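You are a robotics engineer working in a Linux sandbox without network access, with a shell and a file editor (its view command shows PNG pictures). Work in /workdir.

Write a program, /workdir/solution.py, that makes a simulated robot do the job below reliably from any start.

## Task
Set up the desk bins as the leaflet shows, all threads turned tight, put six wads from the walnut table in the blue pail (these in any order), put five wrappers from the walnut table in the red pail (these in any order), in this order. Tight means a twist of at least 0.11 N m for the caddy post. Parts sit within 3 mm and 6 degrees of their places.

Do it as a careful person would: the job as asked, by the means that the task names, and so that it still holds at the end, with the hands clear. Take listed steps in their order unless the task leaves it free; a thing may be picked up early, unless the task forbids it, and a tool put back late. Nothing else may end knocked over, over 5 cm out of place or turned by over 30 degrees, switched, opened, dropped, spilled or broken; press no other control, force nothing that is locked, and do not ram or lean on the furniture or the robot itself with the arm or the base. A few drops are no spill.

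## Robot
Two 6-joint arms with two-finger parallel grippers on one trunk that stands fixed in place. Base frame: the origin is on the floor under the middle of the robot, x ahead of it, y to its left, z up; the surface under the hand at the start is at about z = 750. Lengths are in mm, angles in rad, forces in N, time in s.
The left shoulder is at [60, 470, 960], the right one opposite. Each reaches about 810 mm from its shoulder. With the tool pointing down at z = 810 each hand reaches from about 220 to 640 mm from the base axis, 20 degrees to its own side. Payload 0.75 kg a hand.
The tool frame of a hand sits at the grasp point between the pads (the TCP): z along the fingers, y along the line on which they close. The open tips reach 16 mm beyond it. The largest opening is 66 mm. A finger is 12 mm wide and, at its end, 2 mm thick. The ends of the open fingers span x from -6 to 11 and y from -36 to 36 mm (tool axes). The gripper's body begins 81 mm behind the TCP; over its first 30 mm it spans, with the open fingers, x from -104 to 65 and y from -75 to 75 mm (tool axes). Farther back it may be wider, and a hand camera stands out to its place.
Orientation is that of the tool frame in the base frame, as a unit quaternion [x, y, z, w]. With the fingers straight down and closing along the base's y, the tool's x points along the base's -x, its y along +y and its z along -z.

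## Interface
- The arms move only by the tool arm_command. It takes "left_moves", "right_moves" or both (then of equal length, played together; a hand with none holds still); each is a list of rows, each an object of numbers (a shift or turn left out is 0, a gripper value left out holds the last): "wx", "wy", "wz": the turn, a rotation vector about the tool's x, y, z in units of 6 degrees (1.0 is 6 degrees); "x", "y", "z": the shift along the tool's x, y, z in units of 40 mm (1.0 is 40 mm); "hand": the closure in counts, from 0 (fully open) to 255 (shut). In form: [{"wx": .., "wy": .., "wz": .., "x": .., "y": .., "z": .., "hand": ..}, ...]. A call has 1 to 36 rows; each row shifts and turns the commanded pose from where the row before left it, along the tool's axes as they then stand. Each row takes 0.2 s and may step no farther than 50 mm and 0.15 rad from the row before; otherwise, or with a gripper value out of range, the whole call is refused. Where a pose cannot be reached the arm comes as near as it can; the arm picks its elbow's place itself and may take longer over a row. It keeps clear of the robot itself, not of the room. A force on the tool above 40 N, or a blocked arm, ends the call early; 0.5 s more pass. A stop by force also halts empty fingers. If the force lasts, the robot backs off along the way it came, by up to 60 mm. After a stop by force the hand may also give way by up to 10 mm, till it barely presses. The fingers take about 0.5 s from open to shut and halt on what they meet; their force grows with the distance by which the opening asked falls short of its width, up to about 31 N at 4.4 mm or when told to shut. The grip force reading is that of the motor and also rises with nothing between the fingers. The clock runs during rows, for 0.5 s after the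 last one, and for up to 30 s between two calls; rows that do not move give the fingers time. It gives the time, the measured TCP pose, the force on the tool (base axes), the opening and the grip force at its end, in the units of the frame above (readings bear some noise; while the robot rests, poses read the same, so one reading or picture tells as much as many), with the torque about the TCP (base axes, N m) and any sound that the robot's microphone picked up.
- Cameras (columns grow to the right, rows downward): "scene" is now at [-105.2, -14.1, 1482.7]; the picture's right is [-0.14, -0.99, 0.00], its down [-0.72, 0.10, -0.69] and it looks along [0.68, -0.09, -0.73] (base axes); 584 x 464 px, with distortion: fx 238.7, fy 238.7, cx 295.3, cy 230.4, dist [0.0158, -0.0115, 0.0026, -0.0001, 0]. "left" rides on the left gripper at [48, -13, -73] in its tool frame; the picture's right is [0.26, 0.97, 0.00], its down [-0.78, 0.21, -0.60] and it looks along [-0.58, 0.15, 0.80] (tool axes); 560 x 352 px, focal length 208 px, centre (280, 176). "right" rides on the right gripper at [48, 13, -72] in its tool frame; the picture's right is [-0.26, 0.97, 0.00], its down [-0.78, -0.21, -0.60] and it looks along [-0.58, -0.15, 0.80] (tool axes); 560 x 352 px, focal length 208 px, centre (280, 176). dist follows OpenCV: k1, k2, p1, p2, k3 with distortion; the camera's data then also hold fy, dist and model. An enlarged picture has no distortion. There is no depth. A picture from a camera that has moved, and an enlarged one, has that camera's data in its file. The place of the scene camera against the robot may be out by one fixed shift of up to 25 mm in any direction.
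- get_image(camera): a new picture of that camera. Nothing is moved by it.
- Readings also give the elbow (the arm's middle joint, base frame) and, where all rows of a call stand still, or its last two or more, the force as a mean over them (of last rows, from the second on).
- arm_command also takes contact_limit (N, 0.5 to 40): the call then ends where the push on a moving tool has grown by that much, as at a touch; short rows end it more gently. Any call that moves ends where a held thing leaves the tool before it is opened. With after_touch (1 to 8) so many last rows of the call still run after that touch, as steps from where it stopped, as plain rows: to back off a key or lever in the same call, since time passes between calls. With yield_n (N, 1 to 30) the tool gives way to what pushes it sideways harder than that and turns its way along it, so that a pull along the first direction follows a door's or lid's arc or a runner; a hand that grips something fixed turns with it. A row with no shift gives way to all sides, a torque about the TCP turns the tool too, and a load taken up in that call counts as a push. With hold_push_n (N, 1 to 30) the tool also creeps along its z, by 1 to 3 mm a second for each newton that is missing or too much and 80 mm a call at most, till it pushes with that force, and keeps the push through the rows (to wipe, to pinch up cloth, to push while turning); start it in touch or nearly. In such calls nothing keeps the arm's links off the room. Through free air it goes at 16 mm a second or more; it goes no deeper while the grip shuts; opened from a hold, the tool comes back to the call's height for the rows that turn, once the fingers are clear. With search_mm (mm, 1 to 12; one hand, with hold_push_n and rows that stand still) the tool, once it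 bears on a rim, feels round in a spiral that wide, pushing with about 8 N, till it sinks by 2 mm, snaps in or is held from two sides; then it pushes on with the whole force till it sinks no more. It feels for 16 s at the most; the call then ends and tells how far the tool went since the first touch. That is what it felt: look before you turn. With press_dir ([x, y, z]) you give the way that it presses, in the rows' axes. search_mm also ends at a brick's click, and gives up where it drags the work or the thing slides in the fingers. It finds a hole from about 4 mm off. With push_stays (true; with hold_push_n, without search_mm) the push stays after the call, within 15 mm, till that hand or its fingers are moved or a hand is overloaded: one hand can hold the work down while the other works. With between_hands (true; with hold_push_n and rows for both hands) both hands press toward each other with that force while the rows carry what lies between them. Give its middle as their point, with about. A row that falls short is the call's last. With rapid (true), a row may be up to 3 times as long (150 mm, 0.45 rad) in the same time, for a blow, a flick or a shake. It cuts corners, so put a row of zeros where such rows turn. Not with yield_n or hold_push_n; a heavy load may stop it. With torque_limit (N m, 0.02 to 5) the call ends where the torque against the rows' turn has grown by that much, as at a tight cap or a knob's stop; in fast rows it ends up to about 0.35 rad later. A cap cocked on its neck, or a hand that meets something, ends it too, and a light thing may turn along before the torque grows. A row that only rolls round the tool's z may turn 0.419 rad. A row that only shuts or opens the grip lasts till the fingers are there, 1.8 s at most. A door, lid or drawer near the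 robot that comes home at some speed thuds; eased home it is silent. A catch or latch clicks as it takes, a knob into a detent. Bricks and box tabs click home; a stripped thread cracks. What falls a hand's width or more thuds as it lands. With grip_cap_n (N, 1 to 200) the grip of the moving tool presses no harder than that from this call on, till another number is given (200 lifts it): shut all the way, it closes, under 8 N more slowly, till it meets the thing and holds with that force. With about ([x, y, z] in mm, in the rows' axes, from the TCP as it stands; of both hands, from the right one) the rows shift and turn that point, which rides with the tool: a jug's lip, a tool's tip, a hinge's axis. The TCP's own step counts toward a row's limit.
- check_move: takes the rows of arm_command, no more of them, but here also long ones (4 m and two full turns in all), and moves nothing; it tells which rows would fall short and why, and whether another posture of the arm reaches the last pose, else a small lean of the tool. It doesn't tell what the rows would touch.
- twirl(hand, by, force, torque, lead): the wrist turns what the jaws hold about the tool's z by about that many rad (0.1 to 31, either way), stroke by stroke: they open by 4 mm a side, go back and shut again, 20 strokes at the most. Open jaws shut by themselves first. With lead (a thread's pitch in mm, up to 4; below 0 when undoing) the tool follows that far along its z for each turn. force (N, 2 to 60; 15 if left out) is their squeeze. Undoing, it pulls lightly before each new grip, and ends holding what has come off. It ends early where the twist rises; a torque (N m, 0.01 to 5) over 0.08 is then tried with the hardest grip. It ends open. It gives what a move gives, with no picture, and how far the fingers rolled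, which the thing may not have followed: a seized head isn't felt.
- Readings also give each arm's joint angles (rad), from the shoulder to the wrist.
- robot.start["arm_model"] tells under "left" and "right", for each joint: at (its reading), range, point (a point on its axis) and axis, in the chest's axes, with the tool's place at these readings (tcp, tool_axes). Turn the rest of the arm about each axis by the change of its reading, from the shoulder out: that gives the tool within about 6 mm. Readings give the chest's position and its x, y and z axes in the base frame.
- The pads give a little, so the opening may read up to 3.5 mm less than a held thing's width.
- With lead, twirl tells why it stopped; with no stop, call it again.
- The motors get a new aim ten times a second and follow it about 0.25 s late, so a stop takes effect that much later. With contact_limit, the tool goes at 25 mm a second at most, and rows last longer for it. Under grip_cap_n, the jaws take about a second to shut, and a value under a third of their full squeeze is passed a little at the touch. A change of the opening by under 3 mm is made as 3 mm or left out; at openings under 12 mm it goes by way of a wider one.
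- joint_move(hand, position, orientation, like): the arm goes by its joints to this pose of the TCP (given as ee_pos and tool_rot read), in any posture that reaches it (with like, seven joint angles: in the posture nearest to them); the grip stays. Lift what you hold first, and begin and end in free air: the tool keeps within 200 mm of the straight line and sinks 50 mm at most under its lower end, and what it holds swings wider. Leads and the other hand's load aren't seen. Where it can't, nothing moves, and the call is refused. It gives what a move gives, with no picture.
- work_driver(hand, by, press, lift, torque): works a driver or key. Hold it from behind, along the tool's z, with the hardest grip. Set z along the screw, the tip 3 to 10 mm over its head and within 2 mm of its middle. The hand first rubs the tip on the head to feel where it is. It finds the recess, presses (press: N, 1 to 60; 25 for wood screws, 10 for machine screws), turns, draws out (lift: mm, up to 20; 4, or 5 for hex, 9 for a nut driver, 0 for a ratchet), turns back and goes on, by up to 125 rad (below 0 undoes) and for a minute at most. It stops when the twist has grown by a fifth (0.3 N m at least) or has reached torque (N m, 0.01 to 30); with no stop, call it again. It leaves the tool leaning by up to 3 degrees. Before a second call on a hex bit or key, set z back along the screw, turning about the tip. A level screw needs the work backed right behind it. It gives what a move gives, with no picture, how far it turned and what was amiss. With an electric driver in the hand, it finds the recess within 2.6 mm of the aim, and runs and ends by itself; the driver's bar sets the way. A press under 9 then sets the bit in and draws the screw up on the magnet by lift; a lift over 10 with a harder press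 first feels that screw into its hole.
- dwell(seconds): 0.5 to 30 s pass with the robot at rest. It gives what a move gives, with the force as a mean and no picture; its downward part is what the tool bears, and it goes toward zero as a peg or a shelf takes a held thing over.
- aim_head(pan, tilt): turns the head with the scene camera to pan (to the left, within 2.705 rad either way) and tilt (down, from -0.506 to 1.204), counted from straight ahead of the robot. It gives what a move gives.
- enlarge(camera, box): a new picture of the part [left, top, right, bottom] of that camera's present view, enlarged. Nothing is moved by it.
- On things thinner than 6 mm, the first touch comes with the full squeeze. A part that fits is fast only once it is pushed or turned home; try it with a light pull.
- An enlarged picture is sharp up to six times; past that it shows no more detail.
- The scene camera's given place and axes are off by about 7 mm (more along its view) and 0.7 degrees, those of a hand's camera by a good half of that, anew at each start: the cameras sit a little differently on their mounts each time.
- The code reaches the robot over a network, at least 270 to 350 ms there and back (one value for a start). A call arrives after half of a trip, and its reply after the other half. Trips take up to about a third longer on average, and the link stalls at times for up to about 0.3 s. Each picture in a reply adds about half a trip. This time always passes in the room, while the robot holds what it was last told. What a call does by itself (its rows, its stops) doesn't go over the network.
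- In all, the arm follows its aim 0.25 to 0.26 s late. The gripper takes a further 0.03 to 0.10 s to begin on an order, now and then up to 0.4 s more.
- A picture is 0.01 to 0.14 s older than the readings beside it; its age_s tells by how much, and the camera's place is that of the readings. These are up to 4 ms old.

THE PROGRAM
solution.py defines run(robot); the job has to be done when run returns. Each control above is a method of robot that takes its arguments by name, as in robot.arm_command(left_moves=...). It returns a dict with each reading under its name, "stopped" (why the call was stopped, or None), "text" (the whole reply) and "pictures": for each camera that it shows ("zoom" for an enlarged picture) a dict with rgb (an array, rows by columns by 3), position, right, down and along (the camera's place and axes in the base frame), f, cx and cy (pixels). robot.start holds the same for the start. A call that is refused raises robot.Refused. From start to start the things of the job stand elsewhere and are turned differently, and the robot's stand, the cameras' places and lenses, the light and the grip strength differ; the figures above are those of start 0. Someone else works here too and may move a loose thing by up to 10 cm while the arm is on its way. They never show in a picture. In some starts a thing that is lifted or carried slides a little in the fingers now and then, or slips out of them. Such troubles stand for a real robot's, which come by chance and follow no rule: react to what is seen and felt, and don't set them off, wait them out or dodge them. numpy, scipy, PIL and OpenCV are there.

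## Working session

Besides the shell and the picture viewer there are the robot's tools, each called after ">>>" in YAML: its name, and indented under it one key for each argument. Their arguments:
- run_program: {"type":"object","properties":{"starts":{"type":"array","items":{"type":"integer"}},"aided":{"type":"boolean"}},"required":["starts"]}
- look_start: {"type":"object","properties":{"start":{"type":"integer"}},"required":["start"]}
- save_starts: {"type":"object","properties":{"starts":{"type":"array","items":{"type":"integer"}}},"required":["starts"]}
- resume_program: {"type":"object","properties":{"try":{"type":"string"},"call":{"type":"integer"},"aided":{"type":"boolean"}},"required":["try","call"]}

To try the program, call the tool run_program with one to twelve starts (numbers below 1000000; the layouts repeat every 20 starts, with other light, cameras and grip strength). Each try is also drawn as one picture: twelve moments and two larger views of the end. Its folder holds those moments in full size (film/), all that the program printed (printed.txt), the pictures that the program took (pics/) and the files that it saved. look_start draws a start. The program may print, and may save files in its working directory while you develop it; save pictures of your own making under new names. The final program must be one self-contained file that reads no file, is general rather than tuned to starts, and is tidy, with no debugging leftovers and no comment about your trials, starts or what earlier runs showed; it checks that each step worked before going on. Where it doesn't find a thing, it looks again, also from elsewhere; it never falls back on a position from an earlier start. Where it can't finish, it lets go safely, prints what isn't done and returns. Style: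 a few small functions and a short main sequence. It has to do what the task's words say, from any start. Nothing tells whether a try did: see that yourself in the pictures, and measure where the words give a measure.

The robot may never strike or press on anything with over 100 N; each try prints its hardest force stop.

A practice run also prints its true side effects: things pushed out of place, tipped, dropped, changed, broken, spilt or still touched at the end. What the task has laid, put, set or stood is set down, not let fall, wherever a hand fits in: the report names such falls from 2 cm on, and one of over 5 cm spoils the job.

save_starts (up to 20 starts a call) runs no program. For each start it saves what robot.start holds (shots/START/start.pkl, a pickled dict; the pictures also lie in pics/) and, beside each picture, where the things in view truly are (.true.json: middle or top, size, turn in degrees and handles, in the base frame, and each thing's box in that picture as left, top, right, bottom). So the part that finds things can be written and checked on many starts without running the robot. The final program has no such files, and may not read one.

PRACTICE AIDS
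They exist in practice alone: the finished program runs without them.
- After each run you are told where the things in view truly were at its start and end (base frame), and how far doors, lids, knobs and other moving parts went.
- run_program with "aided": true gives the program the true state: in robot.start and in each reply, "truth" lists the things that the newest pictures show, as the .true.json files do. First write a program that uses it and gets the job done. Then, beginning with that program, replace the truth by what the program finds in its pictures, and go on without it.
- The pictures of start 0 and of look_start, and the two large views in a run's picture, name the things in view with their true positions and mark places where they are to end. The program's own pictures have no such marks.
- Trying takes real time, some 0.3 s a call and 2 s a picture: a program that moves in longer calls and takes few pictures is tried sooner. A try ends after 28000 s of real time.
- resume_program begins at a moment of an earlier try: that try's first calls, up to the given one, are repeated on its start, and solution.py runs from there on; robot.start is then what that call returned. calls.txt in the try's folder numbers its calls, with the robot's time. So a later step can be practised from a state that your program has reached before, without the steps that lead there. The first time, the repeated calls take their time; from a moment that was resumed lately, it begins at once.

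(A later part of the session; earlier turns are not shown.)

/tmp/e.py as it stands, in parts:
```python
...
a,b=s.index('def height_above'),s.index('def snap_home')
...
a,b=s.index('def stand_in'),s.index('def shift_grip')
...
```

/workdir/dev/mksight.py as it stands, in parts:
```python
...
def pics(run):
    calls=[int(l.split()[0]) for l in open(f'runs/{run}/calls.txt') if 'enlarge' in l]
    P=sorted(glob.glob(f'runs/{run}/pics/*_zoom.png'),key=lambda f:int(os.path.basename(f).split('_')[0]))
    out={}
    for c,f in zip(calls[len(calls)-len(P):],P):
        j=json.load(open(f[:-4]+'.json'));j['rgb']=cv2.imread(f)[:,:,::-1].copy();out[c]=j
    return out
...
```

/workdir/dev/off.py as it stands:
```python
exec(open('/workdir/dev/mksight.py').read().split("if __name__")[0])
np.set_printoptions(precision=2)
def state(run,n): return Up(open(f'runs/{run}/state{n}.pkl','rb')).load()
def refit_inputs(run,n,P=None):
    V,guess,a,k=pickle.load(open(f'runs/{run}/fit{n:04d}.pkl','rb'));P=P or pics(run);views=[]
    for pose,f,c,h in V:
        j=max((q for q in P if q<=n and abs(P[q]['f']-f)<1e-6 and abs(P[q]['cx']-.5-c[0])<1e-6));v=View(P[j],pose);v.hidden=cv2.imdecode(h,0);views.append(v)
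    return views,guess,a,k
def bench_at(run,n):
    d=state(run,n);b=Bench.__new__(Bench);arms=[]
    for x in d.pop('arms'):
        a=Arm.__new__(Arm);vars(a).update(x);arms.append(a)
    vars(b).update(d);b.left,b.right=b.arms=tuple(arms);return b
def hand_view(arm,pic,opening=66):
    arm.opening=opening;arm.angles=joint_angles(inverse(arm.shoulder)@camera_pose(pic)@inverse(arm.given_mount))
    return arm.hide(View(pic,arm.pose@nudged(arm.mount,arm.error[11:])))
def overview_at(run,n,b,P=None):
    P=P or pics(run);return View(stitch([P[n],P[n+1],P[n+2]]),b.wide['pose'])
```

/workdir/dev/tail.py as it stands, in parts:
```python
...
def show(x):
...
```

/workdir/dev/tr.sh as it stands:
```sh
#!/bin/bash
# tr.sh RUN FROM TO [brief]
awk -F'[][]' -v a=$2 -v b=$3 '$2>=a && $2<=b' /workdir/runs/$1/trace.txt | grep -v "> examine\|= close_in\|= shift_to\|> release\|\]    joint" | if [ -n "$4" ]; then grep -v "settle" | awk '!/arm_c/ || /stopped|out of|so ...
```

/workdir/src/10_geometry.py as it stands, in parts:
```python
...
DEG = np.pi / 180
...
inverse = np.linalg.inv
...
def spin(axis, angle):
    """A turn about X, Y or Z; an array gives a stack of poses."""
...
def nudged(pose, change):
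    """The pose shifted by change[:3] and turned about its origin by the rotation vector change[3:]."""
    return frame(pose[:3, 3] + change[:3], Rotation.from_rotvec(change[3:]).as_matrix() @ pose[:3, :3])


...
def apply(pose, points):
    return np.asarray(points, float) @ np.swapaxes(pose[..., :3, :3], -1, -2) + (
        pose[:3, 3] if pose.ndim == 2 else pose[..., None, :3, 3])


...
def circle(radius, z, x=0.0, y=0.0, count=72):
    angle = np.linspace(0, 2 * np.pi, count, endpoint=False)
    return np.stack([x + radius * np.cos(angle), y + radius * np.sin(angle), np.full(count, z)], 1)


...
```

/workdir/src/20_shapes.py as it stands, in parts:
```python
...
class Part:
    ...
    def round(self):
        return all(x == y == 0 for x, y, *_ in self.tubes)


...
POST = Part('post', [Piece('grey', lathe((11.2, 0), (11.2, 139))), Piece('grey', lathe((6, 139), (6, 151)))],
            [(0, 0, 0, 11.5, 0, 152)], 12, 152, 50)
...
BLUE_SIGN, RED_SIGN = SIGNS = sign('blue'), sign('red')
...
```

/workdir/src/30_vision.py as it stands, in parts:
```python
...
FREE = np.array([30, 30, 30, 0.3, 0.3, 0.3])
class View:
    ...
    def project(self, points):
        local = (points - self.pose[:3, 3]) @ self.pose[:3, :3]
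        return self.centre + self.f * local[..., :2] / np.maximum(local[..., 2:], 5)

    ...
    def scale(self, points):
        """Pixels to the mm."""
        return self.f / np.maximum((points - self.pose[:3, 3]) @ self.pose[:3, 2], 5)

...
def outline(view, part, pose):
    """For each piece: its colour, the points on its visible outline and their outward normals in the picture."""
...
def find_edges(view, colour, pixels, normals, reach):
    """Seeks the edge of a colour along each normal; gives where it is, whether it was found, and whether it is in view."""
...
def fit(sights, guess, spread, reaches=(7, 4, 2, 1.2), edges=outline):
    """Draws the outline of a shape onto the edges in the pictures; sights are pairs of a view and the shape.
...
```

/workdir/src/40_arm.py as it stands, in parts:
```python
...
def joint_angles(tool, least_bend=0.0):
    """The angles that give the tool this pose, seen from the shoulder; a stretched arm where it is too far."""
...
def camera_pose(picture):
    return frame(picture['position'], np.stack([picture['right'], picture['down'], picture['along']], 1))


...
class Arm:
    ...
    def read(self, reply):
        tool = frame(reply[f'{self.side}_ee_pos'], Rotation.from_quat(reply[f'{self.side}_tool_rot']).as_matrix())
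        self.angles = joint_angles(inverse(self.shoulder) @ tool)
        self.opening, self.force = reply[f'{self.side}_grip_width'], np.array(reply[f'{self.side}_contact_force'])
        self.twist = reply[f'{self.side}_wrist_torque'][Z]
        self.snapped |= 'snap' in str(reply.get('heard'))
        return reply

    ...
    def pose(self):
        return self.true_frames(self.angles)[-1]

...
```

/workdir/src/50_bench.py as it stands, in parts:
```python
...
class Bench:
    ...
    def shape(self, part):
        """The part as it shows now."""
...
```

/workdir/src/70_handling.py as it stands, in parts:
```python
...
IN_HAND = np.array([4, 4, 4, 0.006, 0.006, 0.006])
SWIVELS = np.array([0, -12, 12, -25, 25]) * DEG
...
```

View /tmp/m.png

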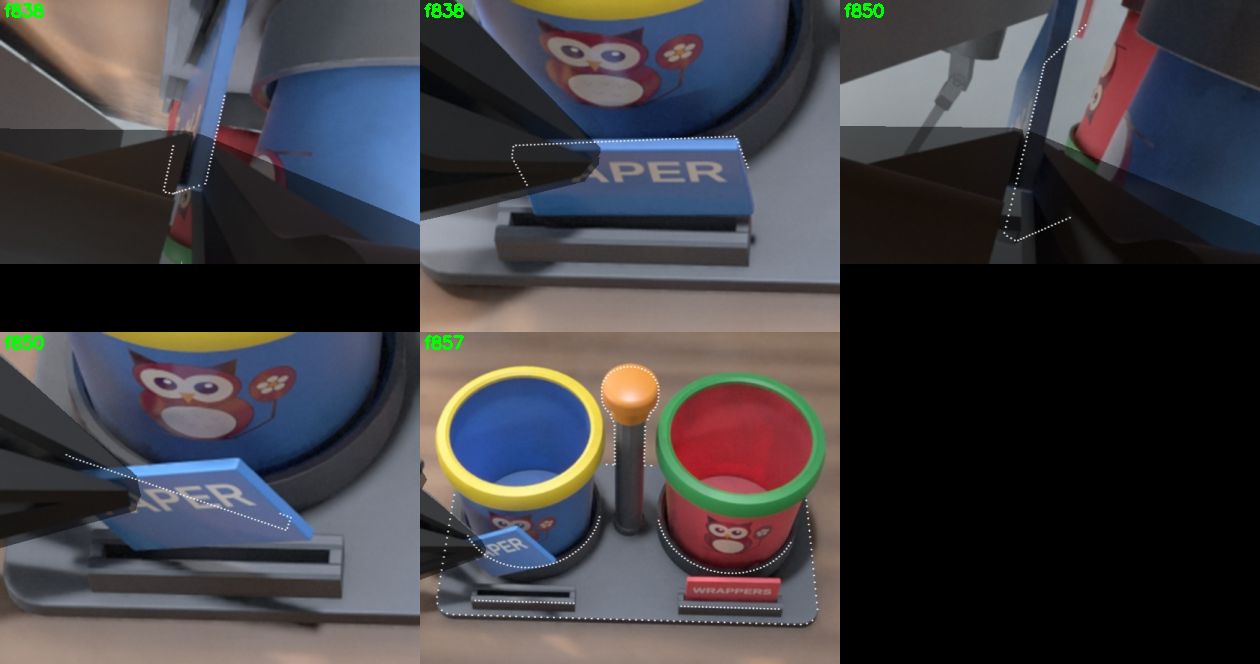

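```bash
cd /workdir && python3 - <<'E'
exec(open('dev/off.py').read())
import pickle
st=pickle.load(open(sorted(glob.glob('shots/*/start.pkl'))[0],'rb'))
for j in st['arm_model']['left']['joints'] if 'joints' in st['arm_model']['left'] else st['arm_model']['left']: print(j)
b=bench_at('058_start54',852);a=b.left
print('angles',a.angles,'aim',a.aim,'err',a.error[:6]/DEG, 'load',show(a.load_pose))
P=pics('058_start54')
for n in (829,837,841,849):
    print(n,joint_angles(inverse(a.shoulder)@camera_pose(P[n])@inverse(a.given_mount)))
for run,n in (('058_start51',751),('058_start55',656),('057_start45',721),('057_start46',690),('057_start47',752)):
    P=pics(run);print(run,joint_angles(inverse(a.shoulder)@camera_pose(P[n])@inverse(a.given_mount)))
print({k.name:v[:2,3].round() for k,v in b.poses.items() if k.name=='wad'})
E
sed -n '/^ *845 /p;/^ *846 /p' runs/058_start54/calls.txt | cut -c1-300;  dev/tr.sh 058_start54 816 830 | grep -v "trim\|weigh" | cut -c1-150
```

```text
at
range
point
axis
slides
tcp
tool_axes
angles [-0.56  1.14  1.86 -1.84  1.7   2.96] aim [-0.56  1.12  1.85 -1.83  1.7   2.95] err [ 0.06 -0.06 -0.15 -0.96  1.95  1.35] load <[35.11 16.71  5.28] y39.0 t38.8>
829 [-0.74  0.65  2.21 -2.13  0.9   2.87]
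837 [-0.75  0.73  2.12 -2.13  0.9   2.86]
841 [-0.75  0.63  2.2  -2.12  0.88  2.83]
849 [-0.58  1.05  1.96 -1.89  1.49  3.03]
058_start51 [-0.66  0.77  2.05 -2.13  0.95  2.86]
058_start55 [-0.66  0.75  2.13 -2.1   0.98  2.89]
057_start45 [-0.68  0.76  2.07 -2.02  0.98  2.81]
057_start46 [-0.59  0.87  2.1  -2.05  1.17  2.96]
057_start47 [-0.74  0.76  2.06 -2.12  0.96  2.77]
{'wad': array([ 597., -396.])}
845 1399.5 s arm_command
846 1400.6 s arm_command
[816] arm_c l n=14 p=[ 274.4 72. 1049.8] F=[0. 1.6 0.4] w=65.8 T=-0.15 t=1361.6
[818] fit blue sign <[285.1 -3. 970.4] y-89.1 t0.1> d [ 0.2 0.9 -0. -0. -0. 2.5] share 1.00
[818] fit blue sign <[286.2 -3. 970.4] y-89.1 t0.1> d [ 1.2 0. -0. -0. -0. -0. ] share 0.35
[818] = examine left blue sign -> True 0.0s
[819] arm_c l n=1 p=[ 275.1 70.6 1049.5] F=[-1.8 0.2 -0.1] w=12.9 T=0.1 t=1364.0
[820] arm_c l n=3 p=[ 272. 42. 1022.6] F=[-1.6 3.3 0.2] w=12.9 T=-0.16 t=1365.4
[820] settle [-1.2 1.5 -1.4 0.1 -0.4 -0.2] -> [-1.2 1.5 -1.4 0.1 -0.4 -0.2] 0
[821] arm_c l n=4 {'contact_limit': 10} p=[ 272.8 18.7 1007.3] F=[-1.5 3.9 -0.3] w=12.9 T=-0.1 t=1367.4
[822] arm_c l n=1 {'grip_cap_n': 200} p=[ 273.2 18.5 1007.6] F=[-3.3 4.2 -0.6] w=2.8 T=0.01 t=1368.7
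[823] arm_c r n=1 p=[ 276.7 -33.9 1007.2] F=[ 1.1 -0.7 0.1] w=2.8 T=0.14 t=1369.7
[824] arm_c r n=1 p=[ 276.8 -34. 1007.3] F=[-1.8 -0.8 -0.8] w=12.9 T=0.0 t=1371.0
[825] arm_c r n=4 p=[ 277.2 -70.5 1034. ] F=[ 2.7 4. -0.4] w=12.9 T=-0.12 t=1372.7
[825] > hook_in left <[283.8 76.4 758. ] y-91.7 t0.0> 13.70
[825] > put_in left <[283.8 72.5 762.9] y-91.7 t8.0> 13.70
[826] arm_c r n=15 p=[ 282.1 -517.4 1075.7] F=[ 1.8 0.1 -1.8] w=12.9 T=0.02 t=1376.5
[828] arm_c l n=9 p=[253.8 115.3 819.9] F=[-2.6 1.3 2.4] w=2.8 T=-0.01 t=1380.4
[830] fit blue sign <[273.7 84.7 789.8] y-91.2 t8.6> d [ 0.8 -0.4 -2.1 -0.8 -0.3 0.7] share 0.68
[830] fit blue sign <[274.1 85.4 789. ] y-90.4 t8.2> d [ 0.6 1.6 -2.3 -0.3 -0.5 1.3] share 0.65
[830] fit blue sign <[273.6 84.1 790.1] y-91.5 t10.1> d [ 0.4 7.2 -8.5 9.7 -1. 0.4] share 0.67
[830] fit blue sign <[273.6 84.1 790.2] y-91.6 t10.2> d [ -0.2 -7.9 4.7 -14.3 -0.4 -0.1] share 0.68
[830] fit blue sign <[280.5 72.9 789.2] y-81.9 t34.2> d [ 7.5 1.4 -18.8 -1.5 1.2 9.2] share 0.42
[830] fit blue sign <[278.9 92.6 779.1] y-81.3 t7.9> d [ 4.9 -9.3 -2.2 -9.3 -0.5 10. ] share 0.64
```

```bash
cd /workdir && dev/tr.sh 058_start54 842 842; cat > dev/ov.py <<'E'
# overlay helpers
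def overlay(v,part,pose,w=420):
    im=(255*(np.clip(v.rgb[:,:,::-1],0,255)/255.)**.7).astype(np.uint8);im[v.hidden>0]=im[v.hidden>0]*.7
    for c,Q,nn in outline(v,part,pose):
        px=v.project(apply(pose,Q));span=float(np.clip(1.2*np.median(v.scale(apply(pose,Q))),2,40))
        t,found,free=find_edges(v,c,px,nn,span);miss=abs(((t-px)*nn).sum(1))
        for u,f,fr,m,s in zip(px,found,free,miss,v.scale(apply(pose,Q))):
            col=(255,255,255) if not fr else (0,255,0) if f and m<max(1.2,.7*s) else (0,255,255) if f else (0,0,255)
            if np.all(abs(u)<3000): cv2.circle(im,tuple(int(round(q*16)) for q in u),20,col,-1,cv2.LINE_AA,4)
    im=cv2.resize(im,(w,int(w*im.shape[0]/im.shape[1])),interpolation=cv2.INTER_AREA)
    out=np.zeros((int(w*.8),w,3),np.uint8);out[:im.shape[0]]=im[:out.shape[0]];return out
def sheet(ims,cols):
    while len(ims)%cols: ims.append(0*ims[0])
    if os.path.exists('/tmp/m.png'): os.remove('/tmp/m.png')
    cv2.imwrite('/tmp/m.png',np.vstack([np.hstack(ims[i:i+cols]) for i in range(0,len(ims),cols)]))
def first_guess(run,n):
    # the guess of the first fit at call n: the last multi-start's guess is swivelled, so undo that
    pass
E
python3 - <<'E'
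exec(open('dev/off.py').read());exec(open('dev/ov.py').read())
run='058_start54';P=pics(run);b=bench_at(run,852);a=b.left;ims=[]
for n in (842,830):
    views,guess,aa,k=refit_inputs(run,n,P)
    tool=views[0].pose@inverse(nudged(a.mount,a.error[11:]))
    g=tool@spin(Y,-SWIVELS[-1])@inverse(tool)@guess
    part=replace(BLUE_SIGN,sunk=0)
    p,s=fit([(v,part) for v in views],g,IN_HAND,(4,3,2,1.2));print(show(p),s)
    ims+=[overlay(v,part,p) for v in views]
    r=[fit([(v,part) for v in views],tool@spin(Y,sw)@inverse(tool)@g,FREE,(12,8,4,2,1.2)) for sw in SWIVELS]
    p,s=max(r,key=lambda x:x[1]);print(show(p),s)
    ims+=[overlay(views[1],part,p)]
sheet(ims,3)
E
```

```text
[842] fit blue sign <[272.3 83.1 795. ] y-92.5 t7.6> d [-0.4 0.4 0.5 0.7 -0.5 -0.6] share 0.65
[842] fit blue sign <[273.3 84.8 793.3] y-90.7 t3.2> d [ 0.7 3.1 -0.8 5.1 -0.2 1.1] share 0.70
[842] fit blue sign <[273.3 84.8 793.3] y-90.7 t3.2> d [ 0.8 10.7 -8. 17.1 -0.4 1.1] share 0.70
[842] fit blue sign <[273.2 84.8 793.3] y-90.7 t3.2> d [ 0.4 -5.8 4.6 -6.9 -0. 1. ] share 0.70
[842] fit blue sign <[281.5 67.2 794.1] y-81.0 t31.2> d [ 9.3 -0.7 -16.5 2. 1. 10.3] share 0.48
[842] fit blue sign <[279.8 91.1 781.2] y-78.5 t19.5> d [ 6.7 -10.3 -3.8 2.8 -0.8 12.9] share 0.79
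<[272.36  83.05 794.84] y-92.4 t7.5> 0.6485148514851485
<[279.78  91.09 781.22] y-78.5 t19.5> 0.7902439024390244
<[273.74  84.7  789.65] y-91.1 t8.6> 0.6752577319587629
<[273.57  84.11 790.17] y-91.6 t10.2> 0.6839378238341969
```

View /tmp/m.png

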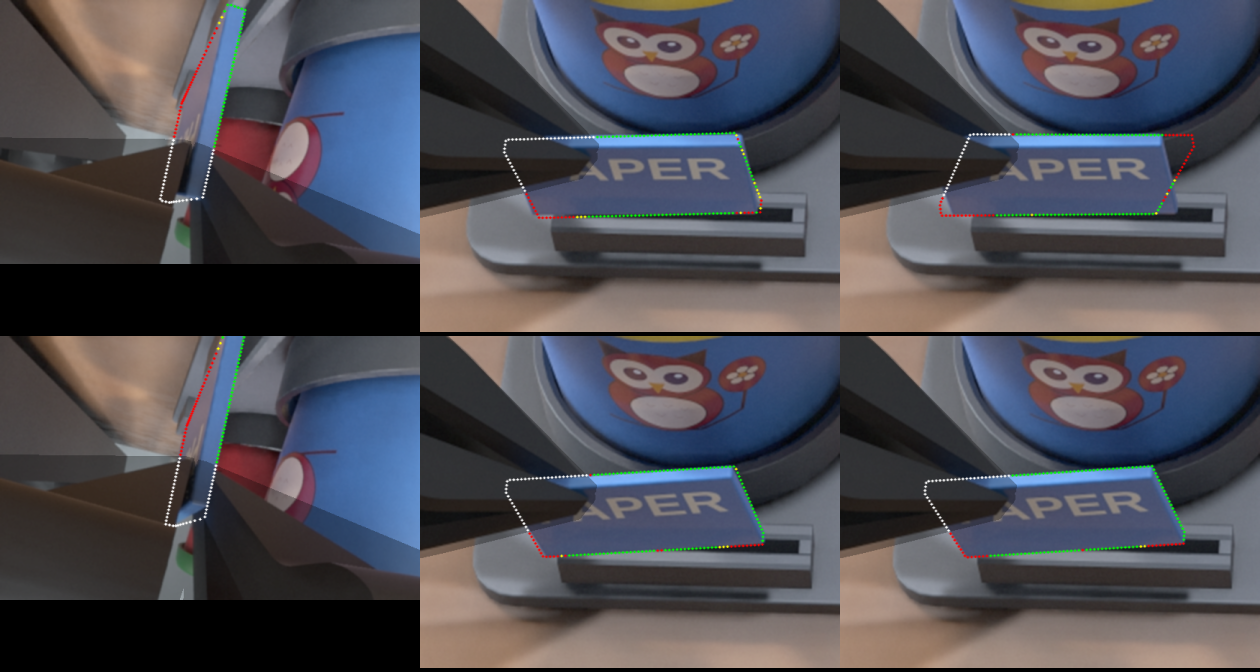

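```bash
cd /workdir && python3 - <<'E'
exec(open('dev/off.py').read());exec(open('dev/ov.py').read())
run='058_start49';P=pics(run);b=bench_at(run,243);a=b.right;ims=[]
for n in (227,235):
    views,guess,aa,k=refit_inputs(run,n,P)
    tool=views[0].pose@inverse(nudged(a.mount,a.error[11:]))
    g=tool@spin(Y,-SWIVELS[-1])@inverse(tool)@guess
    part=replace(POST,sunk=0 if n==227 else 14)
    print('tool',show(tool),tool[:3,1],'prior',show(g))
    ims+=[overlay(v,part,g,320) for v in views]
    r=[fit([(v,part) for v in views],tool@spin(Y,sw)@inverse(tool)@g,FREE,(12,8,4,2,1.2)) for sw in SWIVELS]
    p,s=max(r,key=lambda x:x[1]);print(show(p),s)
    ims+=[overlay(v,part,p,320) for v in views]
sheet(ims,4)
E
```

```text
tool <[356.73  -3.47 881.03] y24.8 t0.7> [ 0.42 -0.91  0.01] prior <[356.23  -4.71 791.01] y159.7 t0.9>
<[360.06  -4.9  787.81] y159.6 t3.2> 0.5225806451612903
tool <[358.21  -2.86 870.9 ] y24.8 t0.6> [ 0.42 -0.91 -0.01] prior <[360.24  -2.87 779.  ] y159.7 t0.3>
<[353.7   -1.45 775.05] y159.6 t5.6> 0.6694214876033058
```

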